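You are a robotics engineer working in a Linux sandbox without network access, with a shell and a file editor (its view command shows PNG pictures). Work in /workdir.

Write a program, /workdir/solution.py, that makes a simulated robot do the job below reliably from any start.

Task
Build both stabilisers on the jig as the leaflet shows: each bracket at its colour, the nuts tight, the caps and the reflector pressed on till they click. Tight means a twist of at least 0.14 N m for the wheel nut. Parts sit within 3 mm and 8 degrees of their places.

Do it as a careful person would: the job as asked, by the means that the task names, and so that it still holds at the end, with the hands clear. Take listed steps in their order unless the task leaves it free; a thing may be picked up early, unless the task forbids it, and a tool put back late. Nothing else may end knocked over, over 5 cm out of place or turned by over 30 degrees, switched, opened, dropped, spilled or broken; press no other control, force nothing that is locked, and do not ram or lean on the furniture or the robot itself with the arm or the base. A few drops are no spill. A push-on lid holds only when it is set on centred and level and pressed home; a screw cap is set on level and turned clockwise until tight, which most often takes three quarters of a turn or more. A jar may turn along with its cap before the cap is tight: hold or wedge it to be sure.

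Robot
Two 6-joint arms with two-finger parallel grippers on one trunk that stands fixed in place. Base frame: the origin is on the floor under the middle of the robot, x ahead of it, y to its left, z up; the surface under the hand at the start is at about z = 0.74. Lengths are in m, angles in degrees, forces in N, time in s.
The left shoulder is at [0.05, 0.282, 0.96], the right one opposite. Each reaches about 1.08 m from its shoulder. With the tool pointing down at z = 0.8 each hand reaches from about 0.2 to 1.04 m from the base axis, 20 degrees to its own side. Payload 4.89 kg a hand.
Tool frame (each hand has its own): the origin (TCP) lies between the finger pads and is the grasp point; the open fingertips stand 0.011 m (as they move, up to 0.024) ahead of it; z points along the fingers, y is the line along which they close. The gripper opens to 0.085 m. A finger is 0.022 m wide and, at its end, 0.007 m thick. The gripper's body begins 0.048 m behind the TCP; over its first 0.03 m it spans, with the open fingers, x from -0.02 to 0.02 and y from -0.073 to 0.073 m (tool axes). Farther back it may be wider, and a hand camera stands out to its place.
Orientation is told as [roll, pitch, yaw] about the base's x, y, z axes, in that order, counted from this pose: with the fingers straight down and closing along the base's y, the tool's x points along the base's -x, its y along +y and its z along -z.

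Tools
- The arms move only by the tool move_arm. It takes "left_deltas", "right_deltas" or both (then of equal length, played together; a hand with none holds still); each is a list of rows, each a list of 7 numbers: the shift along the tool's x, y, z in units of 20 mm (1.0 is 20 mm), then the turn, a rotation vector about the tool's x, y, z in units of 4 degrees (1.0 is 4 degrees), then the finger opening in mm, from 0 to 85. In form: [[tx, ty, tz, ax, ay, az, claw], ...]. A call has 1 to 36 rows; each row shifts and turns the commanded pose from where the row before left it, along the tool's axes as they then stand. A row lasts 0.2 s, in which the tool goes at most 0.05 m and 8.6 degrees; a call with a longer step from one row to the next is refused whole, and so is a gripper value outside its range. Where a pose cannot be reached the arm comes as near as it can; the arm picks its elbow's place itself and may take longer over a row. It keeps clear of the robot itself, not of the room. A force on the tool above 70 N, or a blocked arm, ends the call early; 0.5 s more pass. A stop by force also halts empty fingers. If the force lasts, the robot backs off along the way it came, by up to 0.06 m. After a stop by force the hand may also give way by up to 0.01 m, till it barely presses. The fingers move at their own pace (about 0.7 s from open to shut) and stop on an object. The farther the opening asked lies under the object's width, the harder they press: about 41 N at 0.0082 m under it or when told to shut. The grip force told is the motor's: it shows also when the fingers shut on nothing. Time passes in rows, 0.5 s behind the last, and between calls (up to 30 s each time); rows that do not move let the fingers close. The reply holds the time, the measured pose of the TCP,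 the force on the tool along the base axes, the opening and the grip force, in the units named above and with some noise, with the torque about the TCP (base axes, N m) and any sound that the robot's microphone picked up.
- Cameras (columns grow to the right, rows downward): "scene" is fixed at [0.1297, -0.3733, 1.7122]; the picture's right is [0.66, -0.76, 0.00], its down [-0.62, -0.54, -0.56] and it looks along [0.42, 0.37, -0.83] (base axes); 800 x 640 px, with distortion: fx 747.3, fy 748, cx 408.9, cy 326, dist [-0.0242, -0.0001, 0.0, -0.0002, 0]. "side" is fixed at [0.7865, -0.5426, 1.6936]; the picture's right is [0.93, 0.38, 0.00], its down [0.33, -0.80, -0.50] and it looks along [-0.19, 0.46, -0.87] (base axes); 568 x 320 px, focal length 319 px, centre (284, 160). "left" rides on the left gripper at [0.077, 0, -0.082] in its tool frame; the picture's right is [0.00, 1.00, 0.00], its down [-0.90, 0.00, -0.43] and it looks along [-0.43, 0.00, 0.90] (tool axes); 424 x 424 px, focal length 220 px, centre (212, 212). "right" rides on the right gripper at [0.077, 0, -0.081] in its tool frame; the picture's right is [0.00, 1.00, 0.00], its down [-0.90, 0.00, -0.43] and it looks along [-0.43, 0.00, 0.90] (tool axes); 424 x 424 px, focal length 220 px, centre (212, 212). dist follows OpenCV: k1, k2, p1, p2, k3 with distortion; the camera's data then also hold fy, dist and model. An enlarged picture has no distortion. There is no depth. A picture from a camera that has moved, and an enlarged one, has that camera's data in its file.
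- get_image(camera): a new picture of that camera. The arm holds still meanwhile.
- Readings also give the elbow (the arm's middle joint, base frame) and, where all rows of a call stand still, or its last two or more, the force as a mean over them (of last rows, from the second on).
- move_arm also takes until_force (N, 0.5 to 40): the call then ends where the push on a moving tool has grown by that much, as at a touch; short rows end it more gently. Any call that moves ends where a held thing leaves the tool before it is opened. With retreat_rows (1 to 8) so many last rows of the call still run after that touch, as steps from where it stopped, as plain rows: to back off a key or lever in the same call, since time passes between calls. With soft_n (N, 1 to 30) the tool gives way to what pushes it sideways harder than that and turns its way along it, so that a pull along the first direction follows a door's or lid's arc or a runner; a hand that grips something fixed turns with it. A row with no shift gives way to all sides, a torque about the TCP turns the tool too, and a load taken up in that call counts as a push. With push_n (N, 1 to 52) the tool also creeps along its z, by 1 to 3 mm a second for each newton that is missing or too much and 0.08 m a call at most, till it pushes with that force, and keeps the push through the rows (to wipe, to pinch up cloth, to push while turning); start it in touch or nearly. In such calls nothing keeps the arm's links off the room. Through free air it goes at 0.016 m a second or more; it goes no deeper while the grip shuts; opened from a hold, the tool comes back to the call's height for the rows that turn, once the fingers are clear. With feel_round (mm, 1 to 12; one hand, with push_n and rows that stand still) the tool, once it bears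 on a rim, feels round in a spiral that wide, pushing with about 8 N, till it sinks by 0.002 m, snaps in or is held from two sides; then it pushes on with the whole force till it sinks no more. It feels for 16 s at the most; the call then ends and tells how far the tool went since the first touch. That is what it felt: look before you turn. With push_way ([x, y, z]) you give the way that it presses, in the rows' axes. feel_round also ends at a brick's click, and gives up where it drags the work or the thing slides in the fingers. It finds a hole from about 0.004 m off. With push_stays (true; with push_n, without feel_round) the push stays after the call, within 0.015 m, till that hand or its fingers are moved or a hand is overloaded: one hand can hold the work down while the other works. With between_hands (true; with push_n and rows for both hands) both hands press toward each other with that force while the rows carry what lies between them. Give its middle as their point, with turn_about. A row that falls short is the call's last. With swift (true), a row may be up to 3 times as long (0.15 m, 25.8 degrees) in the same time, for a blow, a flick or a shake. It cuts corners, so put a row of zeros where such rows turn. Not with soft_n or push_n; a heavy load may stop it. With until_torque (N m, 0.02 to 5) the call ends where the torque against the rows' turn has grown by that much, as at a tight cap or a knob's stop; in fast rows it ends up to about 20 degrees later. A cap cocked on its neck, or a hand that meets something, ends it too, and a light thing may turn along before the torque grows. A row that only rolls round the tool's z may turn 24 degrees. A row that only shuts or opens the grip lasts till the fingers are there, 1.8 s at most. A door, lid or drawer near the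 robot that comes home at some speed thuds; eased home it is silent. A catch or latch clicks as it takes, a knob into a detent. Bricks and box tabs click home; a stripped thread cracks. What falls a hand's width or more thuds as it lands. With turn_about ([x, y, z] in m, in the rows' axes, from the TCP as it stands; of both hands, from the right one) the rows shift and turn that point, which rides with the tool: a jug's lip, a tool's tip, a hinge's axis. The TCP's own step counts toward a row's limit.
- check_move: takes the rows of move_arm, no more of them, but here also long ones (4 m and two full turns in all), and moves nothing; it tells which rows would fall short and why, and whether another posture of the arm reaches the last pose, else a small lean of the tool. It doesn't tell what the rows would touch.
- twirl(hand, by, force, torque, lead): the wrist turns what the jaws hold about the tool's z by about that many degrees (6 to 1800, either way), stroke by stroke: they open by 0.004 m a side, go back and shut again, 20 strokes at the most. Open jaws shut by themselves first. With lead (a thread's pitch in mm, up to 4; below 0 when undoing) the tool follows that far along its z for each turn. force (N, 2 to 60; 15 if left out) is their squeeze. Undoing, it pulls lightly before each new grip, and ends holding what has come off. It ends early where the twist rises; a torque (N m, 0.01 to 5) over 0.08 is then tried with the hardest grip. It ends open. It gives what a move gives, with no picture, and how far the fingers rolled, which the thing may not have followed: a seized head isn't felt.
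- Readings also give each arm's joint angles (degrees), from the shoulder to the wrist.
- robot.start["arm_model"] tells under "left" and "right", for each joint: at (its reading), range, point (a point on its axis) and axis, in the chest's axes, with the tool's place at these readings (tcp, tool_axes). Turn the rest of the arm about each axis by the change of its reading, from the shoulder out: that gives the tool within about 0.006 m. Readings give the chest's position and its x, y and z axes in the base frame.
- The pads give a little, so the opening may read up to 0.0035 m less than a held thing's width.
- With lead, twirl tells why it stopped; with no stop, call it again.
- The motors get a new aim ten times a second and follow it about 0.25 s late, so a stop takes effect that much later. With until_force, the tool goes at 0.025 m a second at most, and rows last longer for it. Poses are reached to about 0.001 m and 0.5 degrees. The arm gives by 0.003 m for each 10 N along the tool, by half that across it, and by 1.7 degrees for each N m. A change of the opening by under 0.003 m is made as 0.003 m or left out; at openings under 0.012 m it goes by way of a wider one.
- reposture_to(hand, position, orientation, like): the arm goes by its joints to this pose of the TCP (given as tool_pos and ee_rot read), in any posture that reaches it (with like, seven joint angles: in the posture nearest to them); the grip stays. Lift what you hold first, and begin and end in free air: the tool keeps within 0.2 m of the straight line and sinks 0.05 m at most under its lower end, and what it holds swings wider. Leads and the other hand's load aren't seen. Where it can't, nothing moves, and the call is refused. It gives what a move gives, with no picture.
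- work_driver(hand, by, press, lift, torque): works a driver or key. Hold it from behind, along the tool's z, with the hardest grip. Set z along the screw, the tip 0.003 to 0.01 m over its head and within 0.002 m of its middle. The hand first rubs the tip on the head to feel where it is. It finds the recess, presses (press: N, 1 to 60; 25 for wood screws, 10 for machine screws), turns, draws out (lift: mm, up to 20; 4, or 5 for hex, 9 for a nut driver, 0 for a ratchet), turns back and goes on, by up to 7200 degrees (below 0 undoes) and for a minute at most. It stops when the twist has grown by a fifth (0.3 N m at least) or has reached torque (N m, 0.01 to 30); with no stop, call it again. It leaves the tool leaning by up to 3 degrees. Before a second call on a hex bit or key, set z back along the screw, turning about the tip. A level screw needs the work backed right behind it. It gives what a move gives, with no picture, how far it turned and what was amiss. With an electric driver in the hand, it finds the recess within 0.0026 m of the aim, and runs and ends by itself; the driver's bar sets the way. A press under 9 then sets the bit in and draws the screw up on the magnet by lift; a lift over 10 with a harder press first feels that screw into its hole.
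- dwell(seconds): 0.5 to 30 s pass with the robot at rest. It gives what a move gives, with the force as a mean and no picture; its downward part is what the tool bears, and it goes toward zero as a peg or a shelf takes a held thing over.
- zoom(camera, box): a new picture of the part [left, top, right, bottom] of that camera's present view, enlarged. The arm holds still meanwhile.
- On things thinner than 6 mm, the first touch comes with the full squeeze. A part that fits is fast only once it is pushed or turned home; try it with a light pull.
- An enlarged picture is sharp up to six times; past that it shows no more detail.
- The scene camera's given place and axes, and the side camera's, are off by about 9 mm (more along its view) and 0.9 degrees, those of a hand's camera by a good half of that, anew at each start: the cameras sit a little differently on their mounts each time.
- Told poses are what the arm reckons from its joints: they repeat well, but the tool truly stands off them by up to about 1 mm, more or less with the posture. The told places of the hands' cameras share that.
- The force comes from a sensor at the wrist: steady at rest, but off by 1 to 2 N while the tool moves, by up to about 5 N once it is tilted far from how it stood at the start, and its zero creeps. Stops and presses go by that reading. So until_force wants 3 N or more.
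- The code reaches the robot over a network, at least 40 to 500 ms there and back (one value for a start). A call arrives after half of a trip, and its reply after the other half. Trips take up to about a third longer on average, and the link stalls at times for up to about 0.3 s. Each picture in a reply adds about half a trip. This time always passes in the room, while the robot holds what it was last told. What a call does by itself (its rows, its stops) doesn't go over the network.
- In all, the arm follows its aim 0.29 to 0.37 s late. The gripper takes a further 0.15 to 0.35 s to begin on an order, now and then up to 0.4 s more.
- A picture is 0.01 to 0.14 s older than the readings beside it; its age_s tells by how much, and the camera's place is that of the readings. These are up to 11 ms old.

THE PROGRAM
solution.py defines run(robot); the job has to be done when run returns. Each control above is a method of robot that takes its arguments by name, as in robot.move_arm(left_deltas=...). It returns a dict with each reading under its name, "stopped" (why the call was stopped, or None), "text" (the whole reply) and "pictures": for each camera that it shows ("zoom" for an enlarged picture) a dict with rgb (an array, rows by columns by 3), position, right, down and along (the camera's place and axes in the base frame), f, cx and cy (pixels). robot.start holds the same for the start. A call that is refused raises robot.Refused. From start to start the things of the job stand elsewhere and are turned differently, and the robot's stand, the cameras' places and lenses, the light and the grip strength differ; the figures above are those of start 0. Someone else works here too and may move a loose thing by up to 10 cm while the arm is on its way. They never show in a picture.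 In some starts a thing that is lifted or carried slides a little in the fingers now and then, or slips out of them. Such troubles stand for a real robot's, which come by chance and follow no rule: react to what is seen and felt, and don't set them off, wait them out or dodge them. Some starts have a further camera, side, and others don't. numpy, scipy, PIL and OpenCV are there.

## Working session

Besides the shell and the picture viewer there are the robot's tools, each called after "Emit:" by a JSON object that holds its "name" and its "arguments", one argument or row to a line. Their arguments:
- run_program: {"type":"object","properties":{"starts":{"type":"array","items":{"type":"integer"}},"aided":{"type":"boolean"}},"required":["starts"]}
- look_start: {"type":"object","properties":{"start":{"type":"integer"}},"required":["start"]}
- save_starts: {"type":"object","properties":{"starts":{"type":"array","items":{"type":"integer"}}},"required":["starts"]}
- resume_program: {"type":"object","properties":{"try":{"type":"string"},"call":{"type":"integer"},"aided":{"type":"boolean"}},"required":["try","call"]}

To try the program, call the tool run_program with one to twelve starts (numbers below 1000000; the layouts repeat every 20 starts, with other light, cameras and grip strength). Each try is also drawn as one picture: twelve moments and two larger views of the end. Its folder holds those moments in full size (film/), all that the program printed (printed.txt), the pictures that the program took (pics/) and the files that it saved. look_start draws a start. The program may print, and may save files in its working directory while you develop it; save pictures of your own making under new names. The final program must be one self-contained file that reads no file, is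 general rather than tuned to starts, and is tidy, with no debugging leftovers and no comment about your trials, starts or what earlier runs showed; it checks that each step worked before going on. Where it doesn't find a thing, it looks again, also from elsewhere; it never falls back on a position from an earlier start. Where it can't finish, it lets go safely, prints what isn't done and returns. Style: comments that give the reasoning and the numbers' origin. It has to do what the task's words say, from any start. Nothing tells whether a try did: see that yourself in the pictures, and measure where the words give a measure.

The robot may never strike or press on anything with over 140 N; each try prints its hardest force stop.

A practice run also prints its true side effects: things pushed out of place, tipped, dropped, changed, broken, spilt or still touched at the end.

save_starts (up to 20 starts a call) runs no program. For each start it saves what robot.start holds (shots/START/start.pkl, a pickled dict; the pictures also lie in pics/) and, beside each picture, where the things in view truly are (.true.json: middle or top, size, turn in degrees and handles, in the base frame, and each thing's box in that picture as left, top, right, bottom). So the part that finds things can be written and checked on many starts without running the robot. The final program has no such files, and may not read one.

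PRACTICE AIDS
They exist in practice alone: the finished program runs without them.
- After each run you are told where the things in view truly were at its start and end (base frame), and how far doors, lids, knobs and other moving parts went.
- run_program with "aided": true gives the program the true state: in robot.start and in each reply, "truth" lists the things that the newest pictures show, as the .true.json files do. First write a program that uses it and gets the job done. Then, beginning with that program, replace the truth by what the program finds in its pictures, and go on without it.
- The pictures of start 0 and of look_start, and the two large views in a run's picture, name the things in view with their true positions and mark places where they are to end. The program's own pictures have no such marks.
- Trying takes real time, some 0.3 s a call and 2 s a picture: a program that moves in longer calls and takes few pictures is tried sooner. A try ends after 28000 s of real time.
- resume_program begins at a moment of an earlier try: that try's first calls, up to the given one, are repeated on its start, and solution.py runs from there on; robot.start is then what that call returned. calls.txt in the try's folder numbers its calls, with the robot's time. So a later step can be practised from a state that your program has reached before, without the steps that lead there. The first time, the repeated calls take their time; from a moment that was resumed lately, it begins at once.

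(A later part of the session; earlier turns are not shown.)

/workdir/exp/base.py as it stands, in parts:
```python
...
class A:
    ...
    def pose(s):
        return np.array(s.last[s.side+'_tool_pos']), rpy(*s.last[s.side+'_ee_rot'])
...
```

Emit:
{"name": "run_program", "arguments": {
  "starts": [0]
}}

```text
start 0: the program ran to its end; ended at 54 s after 54 calls; force stops 0; side effects: none; picture: runs/004_start0/film.png
truly, at the start (base frame, m): wheel bolt middle [0.492, 0.188, 0.785], turned -99.0 degrees; green-banded bracket middle [0.628, 0.268, 0.77], turned 173.0 degrees; thick spacer middle [0.416, 0.317, 0.75], turned -104.0 degrees; wheel washer middle [0.507, 0.286, 0.759], turned -99.0 degrees; brass bush middle [0.474, 0.043, 0.755], turned -42.0 degrees; stabiliser wheel middle [0.75, 0.411, 0.755], turned 80.0 degrees; wheel washer middle [0.441, 0.195, 0.759], turned -99.0 degrees; wheel bolt middle [0.574, -0.15, 0.785], turned -93.0 degrees; red-banded bracket middle [0.65, -0.193, 0.77], turned -1.0 degrees; thick spacer middle [0.701, -0.132, 0.746], turned 102.0 degrees; wheel washer middle [0.568, -0.25, 0.759], turned -93.0 degrees; brass bush middle [0.603, 0.046, 0.763], turned 121.0 degrees; stabiliser wheel middle [0.818, -0.268, 0.755], turned 33.0 degrees; wheel washer middle [0.522, -0.147, 0.759], turned -93.0 degrees; wheel nut middle [0.448, 0.245, 0.763], turned -99.0 degrees; hub cap middle [0.366, 0.397, 0.754], turned -148.0 degrees
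truly, at the end (base frame, m): wheel bolt middle [0.492, 0.188, 0.785], turned -99.0 degrees; green-banded bracket middle [0.628, 0.268, 0.77], turned 173.0 degrees; thick spacer middle [0.416, 0.317, 0.75], turned -104.0 degrees; wheel washer middle [0.507, 0.286, 0.759], turned -99.0 degrees; brass bush middle [0.474, 0.043, 0.755], turned -42.0 degrees; stabiliser wheel middle [0.75, 0.411, 0.755], turned 80.0 degrees; wheel washer middle [0.441, 0.195, 0.759], turned -99.0 degrees; wheel bolt middle [0.574, -0.15, 0.785], turned -93.0 degrees; red-banded bracket middle [0.65, -0.193, 0.77], turned -1.0 degrees; thick spacer middle [0.701, -0.132, 0.746], turned 102.0 degrees; wheel washer middle [0.568, -0.25, 0.759], turned -93.0 degrees; brass bush middle [0.603, 0.046, 0.763], turned 121.0 degrees; stabiliser wheel middle [0.818, -0.268, 0.755], turned 33.0 degrees; wheel washer middle [0.522, -0.147, 0.759], turned -93.0 degrees; wheel nut middle [0.448, 0.245, 0.763], turned -99.0 degrees; hub cap middle [0.366, 0.397, 0.754], turned -148.0 degrees
5] err mm [ 0.4 -0.6 -0.4] [0.  0.1 0. ] F [-0.2, -0.4, 0.8] w 0.0851 None t 5.4 real 0.78 []
go left [0.62 0.1  0.95] err mm [-0.6 -0.3 -0.6] [ 0.1  0.1 -0. ] F [0.8, 0.9, 0.4] w 0.0851 None t 7.1 real 0.73 []
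go left [0.54 0.15 0.95] err mm [0.5 0.6 0.2] [-0.1 -0.1 -0. ] F [0.3, 0.0, 0.0] w 0.0851 None t 8.7 real 0.79 []
go left [0.58 0.15 0.95] err mm [-0.1 -0.2  0.2] [ 0.01  0.22 -0.1 ] F [-0.9, 0.3, 0.2] w 0.0851 None t 11.4 real 1.21 []
go left [0.58 0.15 0.95] err mm [-0.6 -0.3  0.1] [0.09 0.05 0.3 ] F [-0.5, 0.3, 0.4] w 0.0851 None t 15.4 real 1.98 []
go left [0.58 0.15 0.95] err mm [-0.1 -0.1  0.5] [-0.07 -0.27 -0.1 ] F [-0.6, -0.1, 0.6] w 0.0851 None t 18.9 real 1.66 []
go left [0.58 0.15 0.95] err mm [ 0.1  0.5 -0.2] [ 0.09  0.1  -0.13] F [0.2, 0.1, -0.2] w 0.0851 None t 23.7 real 2.35 []
go left [0.58 0.15 0.95] err mm [ 0.5 -0.4  1.1] [ 0.  -0.2  0.1] F [-1.3, 1.4, 0.3] w 0.0851 None t 25.6 real 0.96 []
go left [0.58 0.15 0.95] err mm [-0.4 -0.2 -0.4] [ 0.  -0.3  0.2] F [0.4, -0.3, -0.2] w 0.0851 None t 27.9 real 0.96 []
go left [0.58 0.15 0.95] err mm [ 0.4  0.1 -0.3] [-0.1  0.2 -0.2] F [0.0, 0.2, 0.2] w 0.0851 None t 29.5 real 0.67 []
{'stopped': None, 'text': 'left hand would fall short: row 1 (row 1: joint 3 at its end (1 is at the shoulder); short by 0.268 m and 0.0 degrees; no clear posture reaches the last pose from here)', 'left hand would fall short': 'row 1 (row 1: joint 3 at its end (1 is at the shoulder); short by 0.268 m and 0.0 degrees; no clear posture reaches the last pose from here)', 'pictures': {}}
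go left [0.58 0.15 0.95] err mm [ 0.3  0.1 -0.4] [-0.1  0.2 -0.2] F [0.0, 0.5, 0.1] w 0.0851 None t 30.7 real 0.45 []
go left [0.58 0.15 0.95] err mm [-0.3 -0.3  0.4] [ 0.3 -0.1  0.3] F [0.3, 0.6, 0.7] w 0.0604 None t 33.9 real 0.77 []
go left [0.58 0.15 0.95] err mm [-0.2 -0.3 -0.7] [-0.1  0.3 -0.2] F [0.7, 0.4, 0.8] w 0.0403 None t 37.0 real 0.78 []
go left [0.58 0.15 0.95] err mm [-0.5  0.6  0.3] [-0.1 -0.5 -0.2] F [-0.3, 0.4, 0.1] w 0.0284 None t 40.1 real 0.85 []
go left [0.58 0.15 0.95] err mm [ 0.4 -0.2  0.3] [-0.1  0.3  0.4] F [-0.6, 1.2, 0.5] w 0.0205 None t 43.1 real 0.76 []
go left [0.58 0.15 0.95] err mm [ 0.3 -0.3  0.4] [ 0.3 -0.1 -0.1] F [0.5, 0.8, 0.2] w 0.0152 None t 46.2 real 0.78 []
go left [0.58 0.15 0.95] err mm [-0.3  0.7 -0.8] [-0.2  0.  -0.1] F [1.4, 0.1, 0.1] w 0.0106 None t 49.4 real 0.89 []
go left [0.58 0.15 0.95] err mm [ 0.4 -0.3  0.2] [-0.2  0.  -0.1] F [-0.2, 0.6, 0.2] w 0.0 None t 52.4 real 0.95 []
```

```bash
cd /workdir; d=$(ls -d runs/* | tail -1); echo $d; tail -22 $d/printed.txt | cut -c1-600; ls $d/pics | grep png | tr '\n' ' '
```

```text
runs/004_start0
zoom [100, 100, 130, 130] (424, 424, 3) 3113.8 1582.9 1582.9 0.36
ERR -20.0 is not a number from 0 to 424
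ERR 460.0 is not a number from 0 to 424
go left [0.62 0.2  0.95] err mm [ 0.4 -0.6 -0.4] [0.  0.1 0. ] F [-0.2, -0.4, 0.8] w 0.0851 None t 5.4 real 0.78 []
go left [0.62 0.1  0.95] err mm [-0.6 -0.3 -0.6] [ 0.1  0.1 -0. ] F [0.8, 0.9, 0.4] w 0.0851 None t 7.1 real 0.73 []
go left [0.54 0.15 0.95] err mm [0.5 0.6 0.2] [-0.1 -0.1 -0. ] F [0.3, 0.0, 0.0] w 0.0851 None t 8.7 real 0.79 []
go left [0.58 0.15 0.95] err mm [-0.1 -0.2  0.2] [ 0.01  0.22 -0.1 ] F [-0.9, 0.3, 0.2] w 0.0851 None t 11.4 real 1.21 []
go left [0.58 0.15 0.95] err mm [-0.6 -0.3  0.1] [0.09 0.05 0.3 ] F [-0.5, 0.3, 0.4] w 0.0851 None t 15.4 real 1.98 []
go left [0.58 0.15 0.95] err mm [-0.1 -0.1  0.5] [-0.07 -0.27 -0.1 ] F [-0.6, -0.1, 0.6] w 0.0851 None t 18.9 real 1.66 []
go left [0.58 0.15 0.95] err mm [ 0.1  0.5 -0.2] [ 0.09  0.1  -0.13] F [0.2, 0.1, -0.2] w 0.0851 None t 23.7 real 2.35 []
go left [0.58 0.15 0.95] err mm [ 0.5 -0.4  1.1] [ 0.  -0.2  0.1] F [-1.3, 1.4, 0.3] w 0.0851 None t 25.6 real 0.96 []
go left [0.58 0.15 0.95] err mm [-0.4 -0.2 -0.4] [ 0.  -0.3  0.2] F [0.4, -0.3, -0.2] w 0.0851 None t 27.9 real 0.96 []
go left [0.58 0.15 0.95] err mm [ 0.4  0.1 -0.3] [-0.1  0.2 -0.2] F [0.0, 0.2, 0.2] w 0.0851 None t 29.5 real 0.67 []
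{'stopped': None, 'text': 'left hand would fall short: row 1 (row 1: joint 3 at its end (1 is at the shoulder); short by 0.268 m and 0.0 degrees; no clear posture reaches the last pose from here)', 'left hand would fall short': 'row 1 (row 1: joint 3 at its end (1 is at the shoulder); short by 0.268 m and 0.0 degrees; no clear posture reaches the last pose from here)', 'pictures': {}}
go left [0.58 0.15 0.95] err mm [ 0.3  0.1 -0.4] [-0.1  0.2 -0.2] F [0.0, 0.5, 0.1] w 0.0851 None t 30.7 real 0.45 []
go left [0.58 0.15 0.95] err mm [-0.3 -0.3  0.4] [ 0.3 -0.1  0.3] F [0.3, 0.6, 0.7] w 0.0604 None t 33.9 real 0.77 []
go left [0.58 0.15 0.95] err mm [-0.2 -0.3 -0.7] [-0.1  0.3 -0.2] F [0.7, 0.4, 0.8] w 0.0403 None t 37.0 real 0.78 []
go left [0.58 0.15 0.95] err mm [-0.5  0.6  0.3] [-0.1 -0.5 -0.2] F [-0.3, 0.4, 0.1] w 0.0284 None t 40.1 real 0.85 []
go left [0.58 0.15 0.95] err mm [ 0.4 -0.2  0.3] [-0.1  0.3  0.4] F [-0.6, 1.2, 0.5] w 0.0205 None t 43.1 real 0.76 []
go left [0.58 0.15 0.95] err mm [ 0.3 -0.3  0.4] [ 0.3 -0.1 -0.1] F [0.5, 0.8, 0.2] w 0.0152 None t 46.2 real 0.78 []
go left [0.58 0.15 0.95] err mm [-0.3  0.7 -0.8] [-0.2  0.  -0.1] F [1.4, 0.1, 0.1] w 0.0106 None t 49.4 real 0.89 []
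go left [0.58 0.15 0.95] err mm [ 0.4 -0.3  0.2] [-0.2  0.  -0.1] F [-0.2, 0.6, 0.2] w 0.0 None t 52.4 real 0.95 []
000_left.png 000_right.png 000_scene.png 000_side.png 003_left.png 004_zoom.png 005_zoom.png 006_zoom.png 007_zoom.png 008_zoom.png 011_left.png 013_left.png 015_left.png 018_left.png 020_left.png 023_left.png 025_left.png 028_left.png 030_left.png 036_left.png 040_left.png 043_left.png 047_left.png 050_left.png 054_left.png 057_left.png 061_left.png 
```

```bash
cd /workdir; cat > exp/mont.py <<'EOF'
import sys,cv2,numpy as np,os
def mont(files,out,cols=4,size=None):
    ims=[]
    for f in files:
        im=cv2.imread(f) if isinstance(f,str) else f
        if size: im=cv2.resize(im,(size,size*im.shape[0]//im.shape[1]),interpolation=cv2.INTER_AREA)
        if isinstance(f,str): cv2.putText(im,os.path.basename(f)[:-4],(4,14),0,0.45,(0,255,255),1)
        ims.append(im)
    h=max(i.shape[0] for i in ims); w=max(i.shape[1] for i in ims)
    cols=min(cols,len(ims)); rows=-(-len(ims)//cols)
    M=np.zeros((rows*h,cols*w,3),np.uint8)
    for k,i in enumerate(ims): M[k//cols*h:k//cols*h+i.shape[0],k%cols*w:k%cols*w+i.shape[1]]=i
    cv2.imwrite(out,M)
if __name__=='__main__':
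    a=sys.argv[1:]
    cols=4;size=None
    while a[0].startswith('-'):
        if a[0]=='-c': cols=int(a[1])
        if a[0]=='-s': size=int(a[1])
        a=a[2:]
    mont(a,'/workdir/tmp/v.png',cols,size)
EOF
cd runs/004*/pics; python3 /workdir/exp/mont.py 003_left.png 004_zoom.png 007_zoom.png 018_left.png 036_left.png 043_left.png 050_left.png 061_left.png
```

```text
(no output)
```

View /workdir/tmp/v.png

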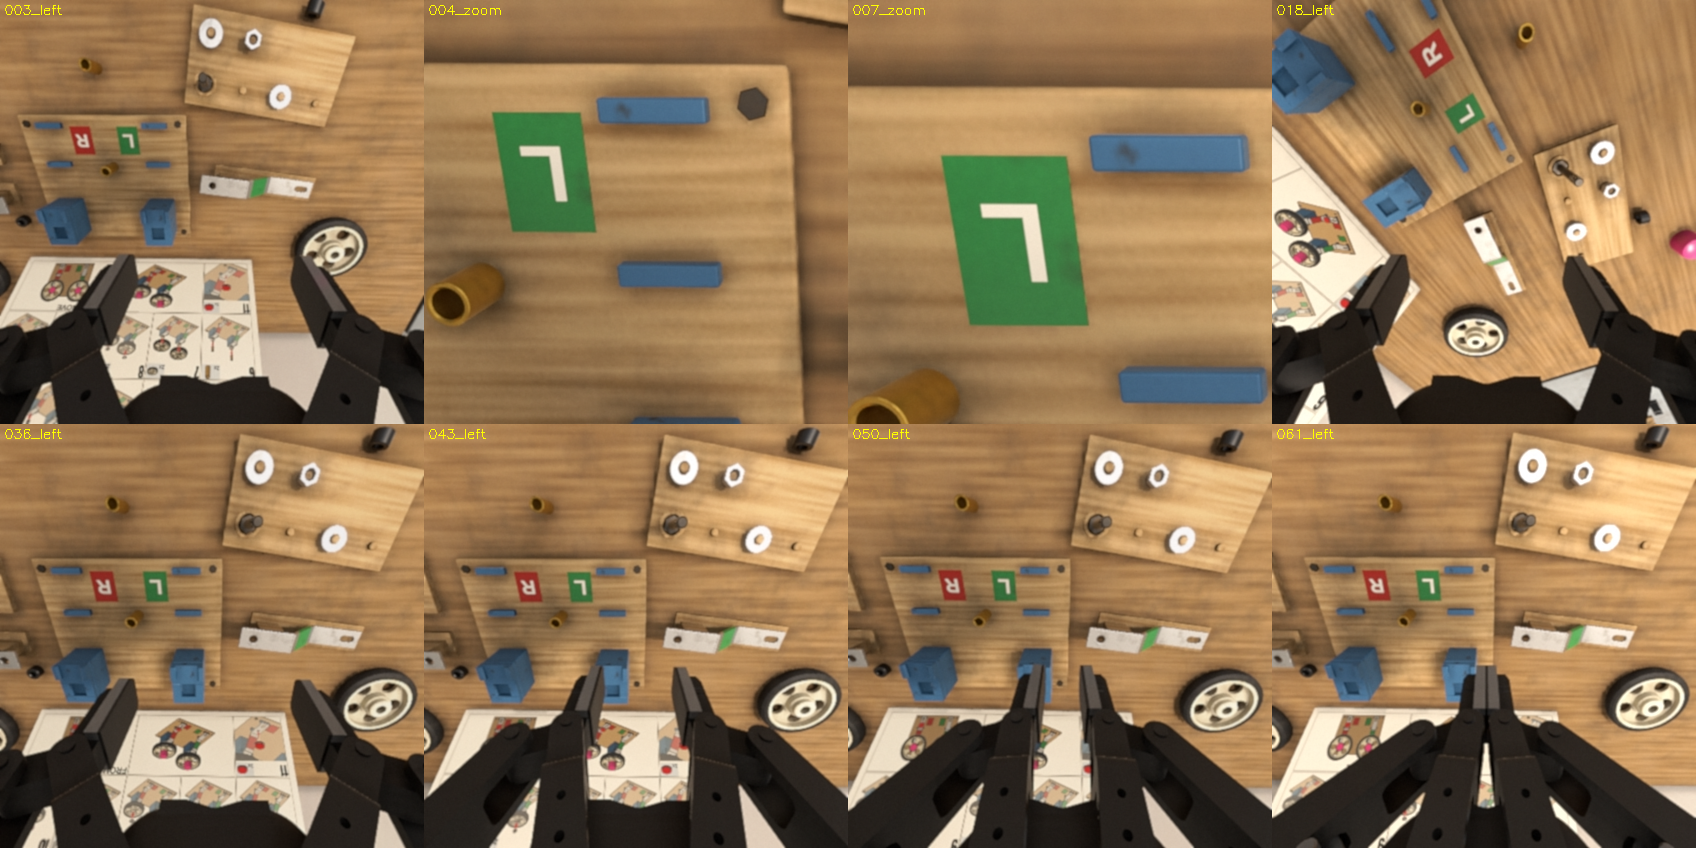

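```bash
cd /workdir; cat > exp/calib0.py <<'EOF'
import cv2,numpy as np,json,sys,glob
from scipy.optimize import least_squares
from scipy.spatial.transform import Rotation as Rot
def load(f):
    d=json.load(open(f[:-4]+'.json')); d['rgb']=cv2.imread(f)[...,::-1].copy()
    R=np.array([d['right'],d['down'],d['along']]).T; U,_,V=np.linalg.svd(R); d['R']=U@V; d['p']=np.array(d['position']); return d
def rays(d,uv,x):
    R=d['R']@Rot.from_rotvec(x[3:6]).as_matrix(); p=d['p']+d['R']@x[:3]
    v=np.c_[(uv[:,0]+.5-d['cx'])/d['f'],(uv[:,1]+.5-d['cy'])/d['f'],np.ones(len(uv))]@R.T
    return p,v/np.linalg.norm(v,axis=1)[:,None]
def calib(ps):
    sift=cv2.SIFT_create(contrastThreshold=0.015)
    F=[]
    for d in ps:
        g=cv2.cvtColor(d['rgb'],cv2.COLOR_RGB2GRAY)
        k,de=sift.detectAndCompute(g,None); F.append((np.array([q.pt for q in k])-0.25,de))
    M=[]
    x=np.zeros(6)
    for i in range(len(ps)):
        for j in range(i):
            m=cv2.BFMatcher().knnMatch(F[i][1],F[j][1],k=2); m=[a for a,b in m if a.distance<.75*b.distance]
            a=F[i][0][[q.queryIdx for q in m]]; b=F[j][0][[q.trainIdx for q in m]]
            if len(a)<5: continue
            p,v=rays(ps[i],a,x); q,w=rays(ps[j],b,x)
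            A=p+v*((0.745-p[2])/v[:,2])[:,None]; B=q+w*((0.745-q[2])/w[:,2])[:,None]
            ok=np.linalg.norm(A-B,axis=1)<0.025
            M.append((i,j,a[ok],b[ok]))
    print(sum(len(m[2]) for m in M))
    def res(x):
        o=[]
        for i,j,a,b in M:
            p,v=rays(ps[i],a,x); q,w=rays(ps[j],b,x)
            n=np.cross(v,w); o.append((n@(q-p))/np.linalg.norm(q-p)*220)
        return np.concatenate(o)
    r=least_squares(res,x,loss='cauchy',f_scale=0.3,x_scale=[1e-3]*3+[3e-3]*3)
    C=np.linalg.inv(r.jac.T@r.jac)*0.3**2
    print(r.x[:3]*1000,np.degrees(r.x[3:]),'med',np.median(abs(res(r.x))),'sd',np.sqrt(np.diag(C))*[1000,1000,1000,57,57,57])
    Z=[]
    for i,j,a,b in M:
        p,v=rays(ps[i],a,r.x); q,w=rays(ps[j],b,r.x)
        c=(v*w).sum(1); t=((v@(q-p))-c*(w@(q-p)))/(1-c*c); Z+=list((p+v*t[:,None])[c<0.97,2])
    print(np.histogram(Z,np.arange(0.735,0.756,0.001))[0])
    return r.x
if __name__=='__main__':
    calib([load(f) for f in sys.argv[1:]])
EOF
python3 exp/calib0.py runs/004*/pics/0{03,11,13,15,18,20,23,25,28,30}_left.png
cat exp/base.py > solution.py; cat >> solution.py <<'EOF'
def run(robot):
    L=A(robot,'left')
    p0,Rr=L.pose()
    def rel(d,n=1,pad=0,**kw):
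        nonlocal p0
        d=np.array(d,float)/1000; p0=p0+d
        L.last=robot.move_arm(left_deltas=[[*map(float,Rr.T@d/n/0.02),0,0,0,85]]*n+[[0,0,0,0,0,0,85]]*pad,**kw)
        q,Q=L.pose(); print(d*1000,((q-p0)*1000).round(1),L.last['left_ee_rot'],L.last['clock'])
    rel([-100,0,-50],4); 
    L.last=robot.dwell(seconds=1); print((L.pose()[0]-p0)*1000)
    for k in range(6): rel([0.2,0,0])
    for k in range(6): rel([-0.2,0,0])
    for k in range(3): rel([0,0.3,0])
    for k in range(3): rel([0,-0.3,0])
    for k in range(4): rel([0,0,-10])
    for k in range(3): rel([0,0,0])
    for k in range(3): rel([0,30,0],1); rel([0,-30,0],6);
    for k in range(2): rel([40,0,0],1,3); rel([-40,0,0],1,3);
EOF
```

```text
7145
[-0.63491667 -0.3551945  -4.27195265] [ 0.33374609 -0.43681651 -0.36026859] med 0.18299836847096243 sd [0.07462103 0.08756425 0.05763846 0.01383829 0.01279651 0.00900936]
[ 16  21  50 102 116  81  56  49  51  62  80 167 260 265 218 149  89  54
  38  31  26]
```

Emit:
{"name": "run_program", "arguments": {
  "starts": [0]
}}

```text
start 0: the program ran to its end; ended at 44 s after 37 calls; force stops 0; side effects: none; picture: runs/005_start0/film.png
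truly, at the start (base frame, m): wheel bolt middle [0.492, 0.188, 0.785], turned -99.0 degrees; green-banded bracket middle [0.628, 0.268, 0.77], turned 173.0 degrees; thick spacer middle [0.416, 0.317, 0.75], turned -104.0 degrees; wheel washer middle [0.507, 0.286, 0.759], turned -99.0 degrees; brass bush middle [0.474, 0.043, 0.755], turned -42.0 degrees; stabiliser wheel middle [0.75, 0.411, 0.755], turned 80.0 degrees; wheel washer middle [0.441, 0.195, 0.759], turned -99.0 degrees; wheel bolt middle [0.574, -0.15, 0.785], turned -93.0 degrees; red-banded bracket middle [0.65, -0.193, 0.77], turned -1.0 degrees; thick spacer middle [0.701, -0.132, 0.746], turned 102.0 degrees; wheel washer middle [0.568, -0.25, 0.759], turned -93.0 degrees; brass bush middle [0.603, 0.046, 0.763], turned 121.0 degrees; stabiliser wheel middle [0.818, -0.268, 0.755], turned 33.0 degrees; wheel washer middle [0.522, -0.147, 0.759], turned -93.0 degrees; wheel nut middle [0.448, 0.245, 0.763], turned -99.0 degrees; hub cap middle [0.366, 0.397, 0.754], turned -148.0 degrees
truly, at the end (base frame, m): wheel bolt middle [0.492, 0.188, 0.785], turned -99.0 degrees; green-banded bracket middle [0.628, 0.268, 0.77], turned 173.0 degrees; thick spacer middle [0.416, 0.317, 0.75], turned -104.0 degrees; wheel washer middle [0.507, 0.286, 0.759], turned -99.0 degrees; brass bush middle [0.474, 0.043, 0.755], turned -42.0 degrees; stabiliser wheel middle [0.75, 0.411, 0.755], turned 80.0 degrees; wheel washer middle [0.441, 0.195, 0.759], turned -99.0 degrees; wheel bolt middle [0.574, -0.15, 0.785], turned -93.0 degrees; red-banded bracket middle [0.65, -0.193, 0.77], turned -1.0 degrees; thick spacer middle [0.701, -0.132, 0.746], turned 102.0 degrees; wheel washer middle [0.568,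 -0.25, 0.759], turned -93.0 degrees; brass bush middle [0.603, 0.046, 0.763], turned 121.0 degrees; stabiliser wheel middle [0.818, -0.268, 0.755], turned 33.0 degrees; wheel washer middle [0.522, -0.147, 0.759], turned -93.0 degrees; wheel nut middle [0.448, 0.245, 0.763], turned -99.0 degrees; hub cap middle [0.366, 0.397, 0.754], turned -148.0 degrees
[-100.    0.  -50.] [-0.4  0.   0.3] [0.0, -0.1, 0.0] 1.6
[-0.3  0.   0.1]
[0.2 0.  0. ] [-0.4  0.   0.1] [0.0, 0.0, 0.0] 4.3
[0.2 0.  0. ] [-0.7  0.   0.1] [0.0, 0.0, 0.0] 5.3
[0.2 0.  0. ] [-0.8  0.   0.1] [0.0, 0.0, 0.0] 6.3
[0.2 0.  0. ] [0.5 0.1 0.1] [0.0, 0.0, 0.0] 7.3
[0.2 0.  0. ] [0.3 0.1 0.1] [0.0, 0.0, 0.0] 8.3
[0.2 0.  0. ] [0.1 0.1 0.1] [0.0, 0.0, 0.0] 9.3
[-0.2  0.   0. ] [0.3 0.1 0.1] [0.0, 0.0, 0.0] 10.4
[-0.2  0.   0. ] [0.5 0.1 0.1] [0.0, 0.0, 0.0] 11.4
[-0.2  0.   0. ] [0.7 0.1 0.1] [0.0, 0.0, 0.0] 12.4
[-0.2  0.   0. ] [-0.3  0.1  0.1] [0.0, 0.0, 0.0] 13.4
[-0.2  0.   0. ] [0.  0.1 0. ] [0.0, 0.0, 0.0] 14.4
[-0.2  0.   0. ] [0.2 0.1 0. ] [0.0, 0.0, 0.0] 15.5
[0.  0.3 0. ] [ 0.2 -0.2  0. ] [0.0, 0.0, 0.0] 16.5
[0.  0.3 0. ] [ 0.2 -0.5  0. ] [0.0, 0.0, 0.0] 17.5
[0.  0.3 0. ] [-0.6 -0.1  0.2] [0.0, 0.0, 0.0] 18.5
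[ 0.  -0.3  0. ] [-0.5  0.1  0.2] [0.0, 0.0, 0.0] 19.5
[ 0.  -0.3  0. ] [ 0.3 -0.2  0. ] [0.0, 0.0, 0.0] 20.6
[ 0.  -0.3  0. ] [0.2 0.2 0. ] [0.0, 0.0, 0.0] 21.6
[  0.   0. -10.] [0.  0.1 0.2] [0.0, 0.0, 0.0] 22.6
[  0.   0. -10.] [0.2 0.2 0.2] [0.0, 0.0, 0.0] 23.6
[  0.   0. -10.] [0.1 0.1 0. ] [0.0, 0.0, 0.0] 24.6
[  0.   0. -10.] [ 0.4 -0.1 -0.1] [0.0, 0.0, 0.0] 25.6
[0. 0. 0.] [ 0.3 -0.1 -0.2] [0.0, 0.0, 0.0] 26.7
[0. 0. 0.] [ 0.3 -0.1 -0.2] [0.0, 0.0, 0.0] 27.7
[0. 0. 0.] [ 0.3 -0.1 -0.2] [0.0, 0.0, 0.0] 28.7
[ 0. 30.  0.] [-0.5  0.1  0.3] [-0.1, 0.0, 0.0] 29.8
[  0. -30.   0.] [-0.1  0.  -0.3] [0.0, 0.0, 0.0] 31.8
[ 0. 30.  0.] [-0.1  0.1 -0.3] [-0.1, 0.0, 0.0] 32.8
[  0. -30.   0.] [ 0.1  0.  -0.2] [0.0, 0.0, 0.0] 34.8
[ 0. 30.  0.] [ 0.  -0.4 -0.2] [-0.1, 0.0, 0.0] 35.8
[  0. -30.   0.] [0.3 0.2 0. ] [0.0, 0.0, 0.0] 37.8
[40.  0.  0.] [-0.1 -0.1 -0.8] [0.0, 0.0, 0.0] 39.5
[-40.   0.   0.] [-0.1  0.2 -0.2] [0.0, 0.0, 0.0] 41.1
[40.  0.  0.] [-0.1 -0.1  0.2] [0.0, 0.0, 0.0] 42.7
[-40.   0.   0.] [-0.1 -0.1 -0.3] [0.0, 0.0, 0.0] 44.3
```

```bash
cd /workdir
cat > exp/base.py <<'EOF'
import numpy as np, cv2, time, pickle
from scipy.spatial.transform import Rotation as Rot
R0=np.diag([-1.,1,-1])
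def rpy(r,p,y): return Rot.from_euler('xyz',[r,p,y],degrees=True).as_matrix()@R0
LOG=open('log.txt','w')
def log(*a): print(*a,file=LOG,flush=True)
class A:
    def __init__(s,robot,side): s.r=robot; s.side=side; s.last=robot.start; s.grip=85; s.cmd=s.pose()
    def pose(s):
        return np.array(s.last[s.side+'_tool_pos']), rpy(*s.last[s.side+'_ee_rot'])
    def rows(s,p,R,grip=None,step=0.045,astep=8):
        p0,Rr=s.cmd
        if grip is not None: s.grip=grip
        rv=Rot.from_matrix(Rr.T@R).as_rotvec(degrees=True)
        n=int(max(1,np.ceil(np.linalg.norm(p-p0)/step),np.ceil(np.linalg.norm(rv)/astep)))
        out=[]
        for i in range(n):
            Ri=Rr@Rot.from_rotvec(rv*i/n,degrees=True).as_matrix()
            out.append([*(Ri.T@(p-p0)/n/0.02),*(rv/n/4),s.grip])
        return [[float(x) for x in r] for r in out]
    def go(s,p=None,R=None,grip=None,step=0.045,pad=0,**kw):
        if R is None: R=s.cmd[1]
        if p is None: p=s.cmd[0]
        p=np.array(p,float)
        t=time.time()
        s.last=s.r.move_arm(**{s.side+'_deltas':s.rows(p,R,grip,step)+[[0,0,0,0,0,0,s.grip]]*pad},**kw)
        q,Q=s.pose()
        s.cmd=(p,R)
        if s.last['stopped'] or np.linalg.norm(q-p)>0.006 or 'push_n' in kw: s.cmd=(q,Q)
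        log('go',s.side,p.round(4),'err',((q-p)*1000).round(2),Rot.from_matrix(Q@R.T).as_rotvec(degrees=True).round(1),'F',s.last[s.side+'_wrist_force'],'M',s.last[s.side+'_moment'],'w',s.last[s.side+'_grip_width'],s.last[s.side+'_finger_force'],s.last['stopped'],'t',s.last['clock'],'real',round(time.time()-t,1),s.extra())
        return s.last
    def extra(s):
        return [l for l in s.last['text'].split('\n') if not l.startswith(('left','right','chest','clock'))]
    def pic(s):
        return s.r.get_image(camera=s.side)['pictures'][s.side]
    def zoom(s,box,cam=None):
        return s.r.zoom(camera=cam or s.side,box=[float(b) for b in box])['pictures']['zoom']
    def shot(s,X,size):
        p,R=s.pose(); c=p+R@[0.077,0,-0.082]; C=R@np.array([[0,1,0],[-.902,0,-.431],[-.431,0,.902]]).T
        v=C.T@(np.array(X)-c); u=212+220.3*v[:2]/v[2]; h=min(212,max(35.4,220.3*size/2/v[2])); u=np.clip(u,h,424-h)
        return s.zoom([u[0]-h,u[1]-h,u[0]+h,u[1]+h])
    def look(s,X,size,yaw=0,pitch=0,ang=15,dist=0.2):
        R=rpy(0,-pitch,yaw); d=R@[-np.sin(np.radians(ang)),0,np.cos(np.radians(ang))]
        s.go(np.array(X)-d*dist-R@[0.077,0,-0.082],R,pad=1)
        return s.shot(X,size)
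EOF
cat exp/base.py > solution.py; cat >> solution.py <<'EOF'
def run(robot):
    L=A(robot,'left'); R=A(robot,'right')
    def obj(a,X,size,yaws,low=()):
        log('OBJ',X)
        for y in yaws: a.look(X,size,y,0,20,0.23)
        for y in low: a.look(X,size,y,40,30,0.3)
        a.go(a.cmd[0]*[1,1,0]+[0,0,0.95],rpy(0,0,0))
    obj(L,[0.668,0.098,0.78],0.09,[0,60,-60],[0,-60])   # block
    obj(L,[0.492,0.188,0.785],0.09,[0,-90],[40])
    obj(L,[0.445,0.22,0.76],0.09,[0,-90],[40])
    obj(L,[0.628,0.268,0.77],0.2,[0,-90,70],[0])
    obj(L,[0.75,0.411,0.755],0.14,[0,70],[0])
    obj(L,[0.366,0.397,0.754],0.06,[0],[80])
    obj(L,[0.416,0.317,0.75],0.05,[0,-100],[])
    obj(L,[0.474,0.043,0.755],0.05,[0],[])
    obj(L,[0.6,0.02,0.75],0.3,[0,-50],[])
    L.go([0.5,0.35,1.05])
    for (p,o) in [([0.62,-0.2,0.95],(0,0,0)),([0.62,-0.1,0.95],(0,0,0)),([0.54,-0.15,0.95],(0,0,0)),([0.58,-0.15,0.95],(0,0,60)),([0.58,-0.15,0.95],(0,0,-60)),([0.58,-0.15,0.95],(0,20,0)),([0.58,-0.15,0.95],(20,0,0)),([0.58,-0.15,0.95],(-20,0,0))]:
        R.go(p,rpy(*o)); R.pic()
    obj(R,[0.65,-0.193,0.77],0.2,[0,90,-70],[0])
    obj(R,[0.565,-0.32,0.75],0.06,[0,90,-90],[0,-60])
    obj(R,[0.701,-0.132,0.746],0.04,[0,60],[])
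    obj(R,[0.545,-0.23,0.75],0.22,[0,90],[])
EOF
```

```text
(no output)
```

Emit:
{"name": "run_program", "arguments": {
  "starts": [0]
}}

```text
start 0: the program ran to its end; ended at 175 s after 106 calls; force stops 0; side effects: none; picture: runs/006_start0/film.png
truly, at the start (base frame, m): wheel bolt middle [0.492, 0.188, 0.785], turned -99.0 degrees; green-banded bracket middle [0.628, 0.268, 0.77], turned 173.0 degrees; thick spacer middle [0.416, 0.317, 0.75], turned -104.0 degrees; wheel washer middle [0.507, 0.286, 0.759], turned -99.0 degrees; brass bush middle [0.474, 0.043, 0.755], turned -42.0 degrees; stabiliser wheel middle [0.75, 0.411, 0.755], turned 80.0 degrees; wheel washer middle [0.441, 0.195, 0.759], turned -99.0 degrees; wheel bolt middle [0.574, -0.15, 0.785], turned -93.0 degrees; red-banded bracket middle [0.65, -0.193, 0.77], turned -1.0 degrees; thick spacer middle [0.701, -0.132, 0.746], turned 102.0 degrees; wheel washer middle [0.568, -0.25, 0.759], turned -93.0 degrees; brass bush middle [0.603, 0.046, 0.763], turned 121.0 degrees; stabiliser wheel middle [0.818, -0.268, 0.755], turned 33.0 degrees; wheel washer middle [0.522, -0.147, 0.759], turned -93.0 degrees; wheel nut middle [0.448, 0.245, 0.763], turned -99.0 degrees; hub cap middle [0.366, 0.397, 0.754], turned -148.0 degrees
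truly, at the end (base frame, m): wheel bolt middle [0.492, 0.188, 0.785], turned -99.0 degrees; green-banded bracket middle [0.628, 0.268, 0.77], turned 173.0 degrees; thick spacer middle [0.416, 0.317, 0.75], turned -104.0 degrees; wheel washer middle [0.507, 0.286, 0.759], turned -99.0 degrees; brass bush middle [0.474, 0.043, 0.755], turned -42.0 degrees; stabiliser wheel middle [0.75, 0.411, 0.755], turned 80.0 degrees; wheel washer middle [0.441, 0.195, 0.759], turned -99.0 degrees; wheel bolt middle [0.574, -0.15, 0.785], turned -93.0 degrees; red-banded bracket middle [0.65, -0.193, 0.77], turned -1.0 degrees; thick spacer middle [0.701, -0.132, 0.746], turned 102.0 degrees; wheel washer middle [0.568, -0.25, 0.759], turned -93.0 degrees; brass bush middle [0.603, 0.046, 0.763], turned 121.0 degrees; stabiliser wheel middle [0.818, -0.268, 0.755], turned 33.0 degrees; wheel washer middle [0.522, -0.147, 0.759], turned -93.0 degrees; wheel nut middle [0.448, 0.245, 0.763], turned -99.0 degrees; hub cap middle [0.366, 0.397, 0.754], turned -148.0 degrees
```

```bash
cd /workdir; d=$(ls -d runs/* | tail -1); echo $d; awk '/OBJ/||!/None/' $d/log.txt | cut -c1-250; cd $d/pics; ls *zoom.png | wc -l; python3 /workdir/exp/mont.py -c 4 $(ls *zoom.png | head -12)
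```

```text
runs/006_start0
OBJ [0.668, 0.098, 0.78]
OBJ [0.492, 0.188, 0.785]
OBJ [0.445, 0.22, 0.76]
OBJ [0.628, 0.268, 0.77]
OBJ [0.75, 0.411, 0.755]
OBJ [0.366, 0.397, 0.754]
OBJ [0.416, 0.317, 0.75]
OBJ [0.474, 0.043, 0.755]
OBJ [0.6, 0.02, 0.75]
OBJ [0.65, -0.193, 0.77]
OBJ [0.565, -0.32, 0.75]
OBJ [0.701, -0.132, 0.746]
OBJ [0.545, -0.23, 0.75]
38
```

View /workdir/tmp/v.png

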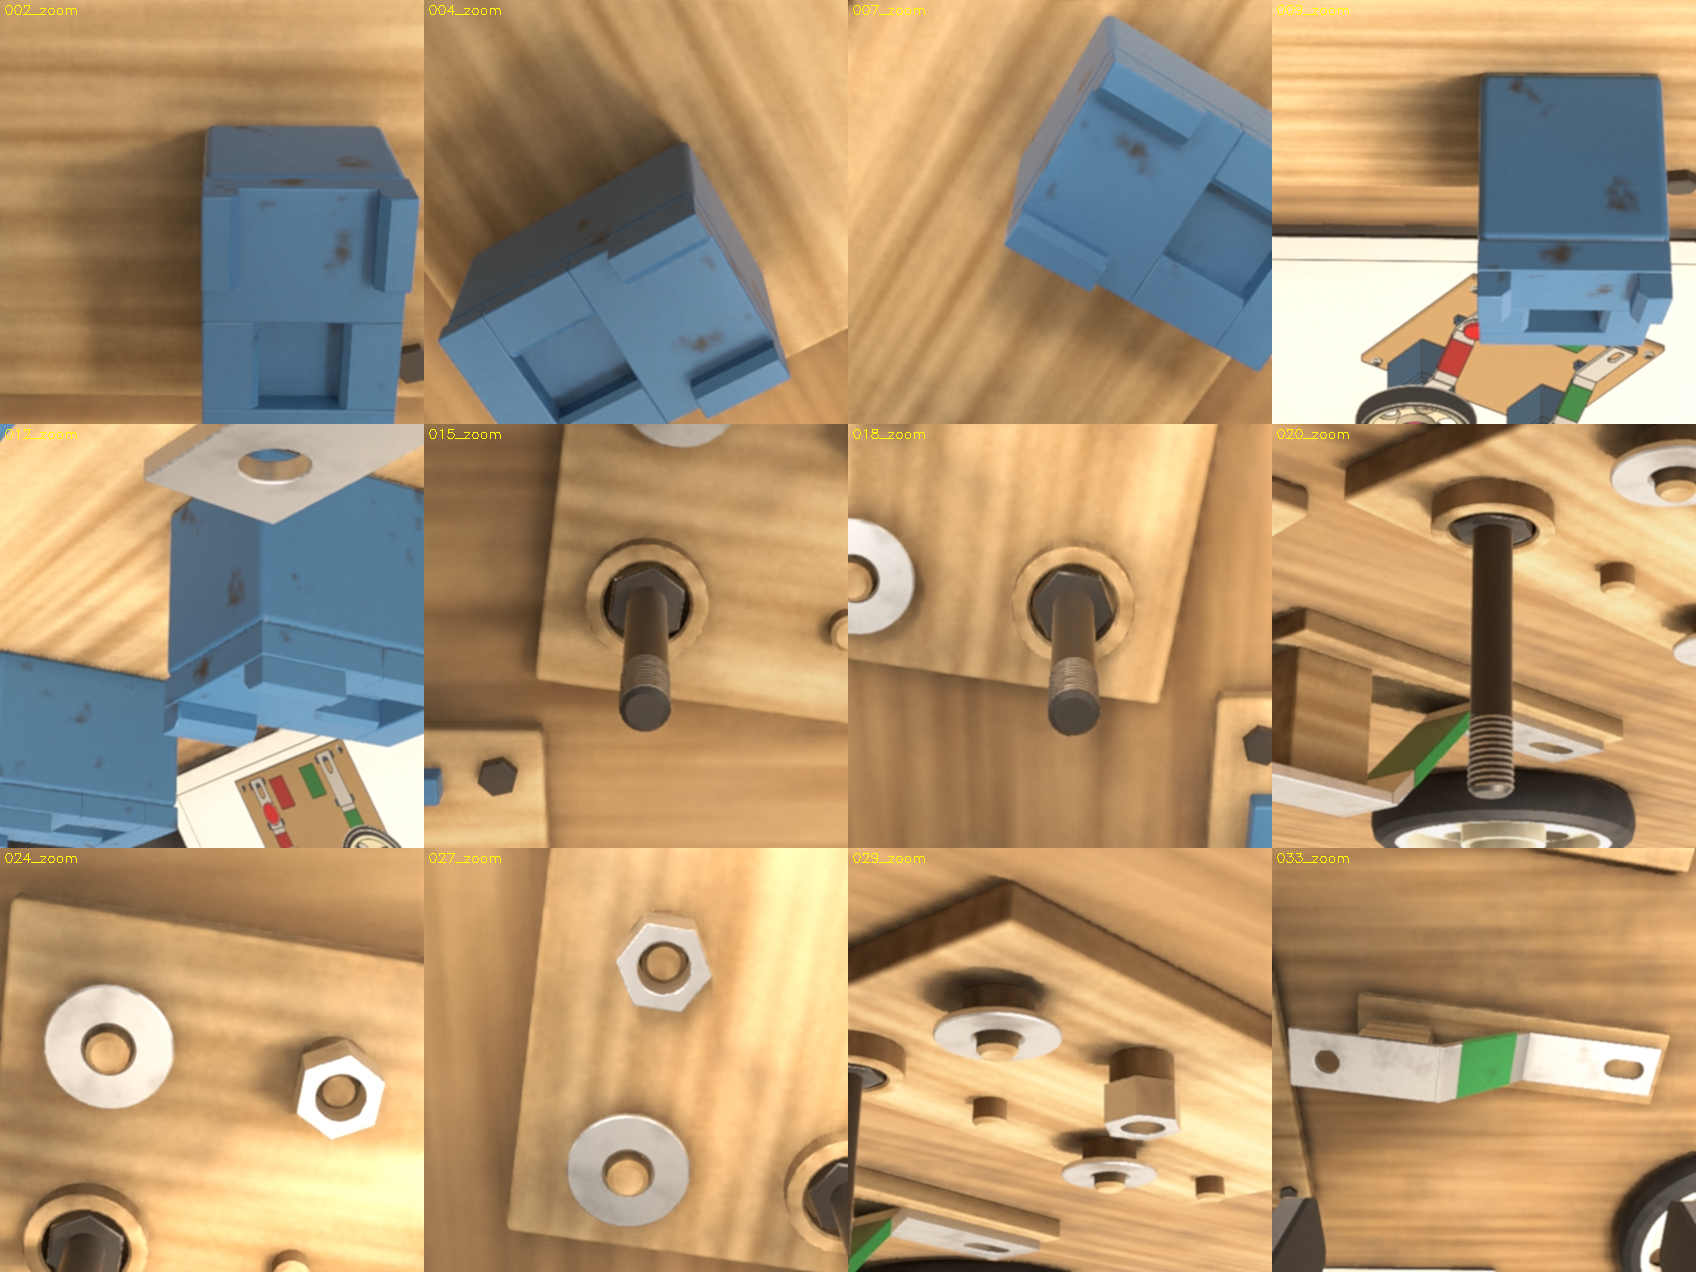

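```bash
cd /workdir/runs/006*/pics; python3 /workdir/exp/mont.py -c 4 $(ls *zoom.png | sed -n 13,24p); cp /workdir/tmp/v.png /workdir/tmp/v1.png;  python3 /workdir/exp/mont.py -c 4 $(ls *zoom.png | sed -n 25,38p)
```

```text
(no output)
```

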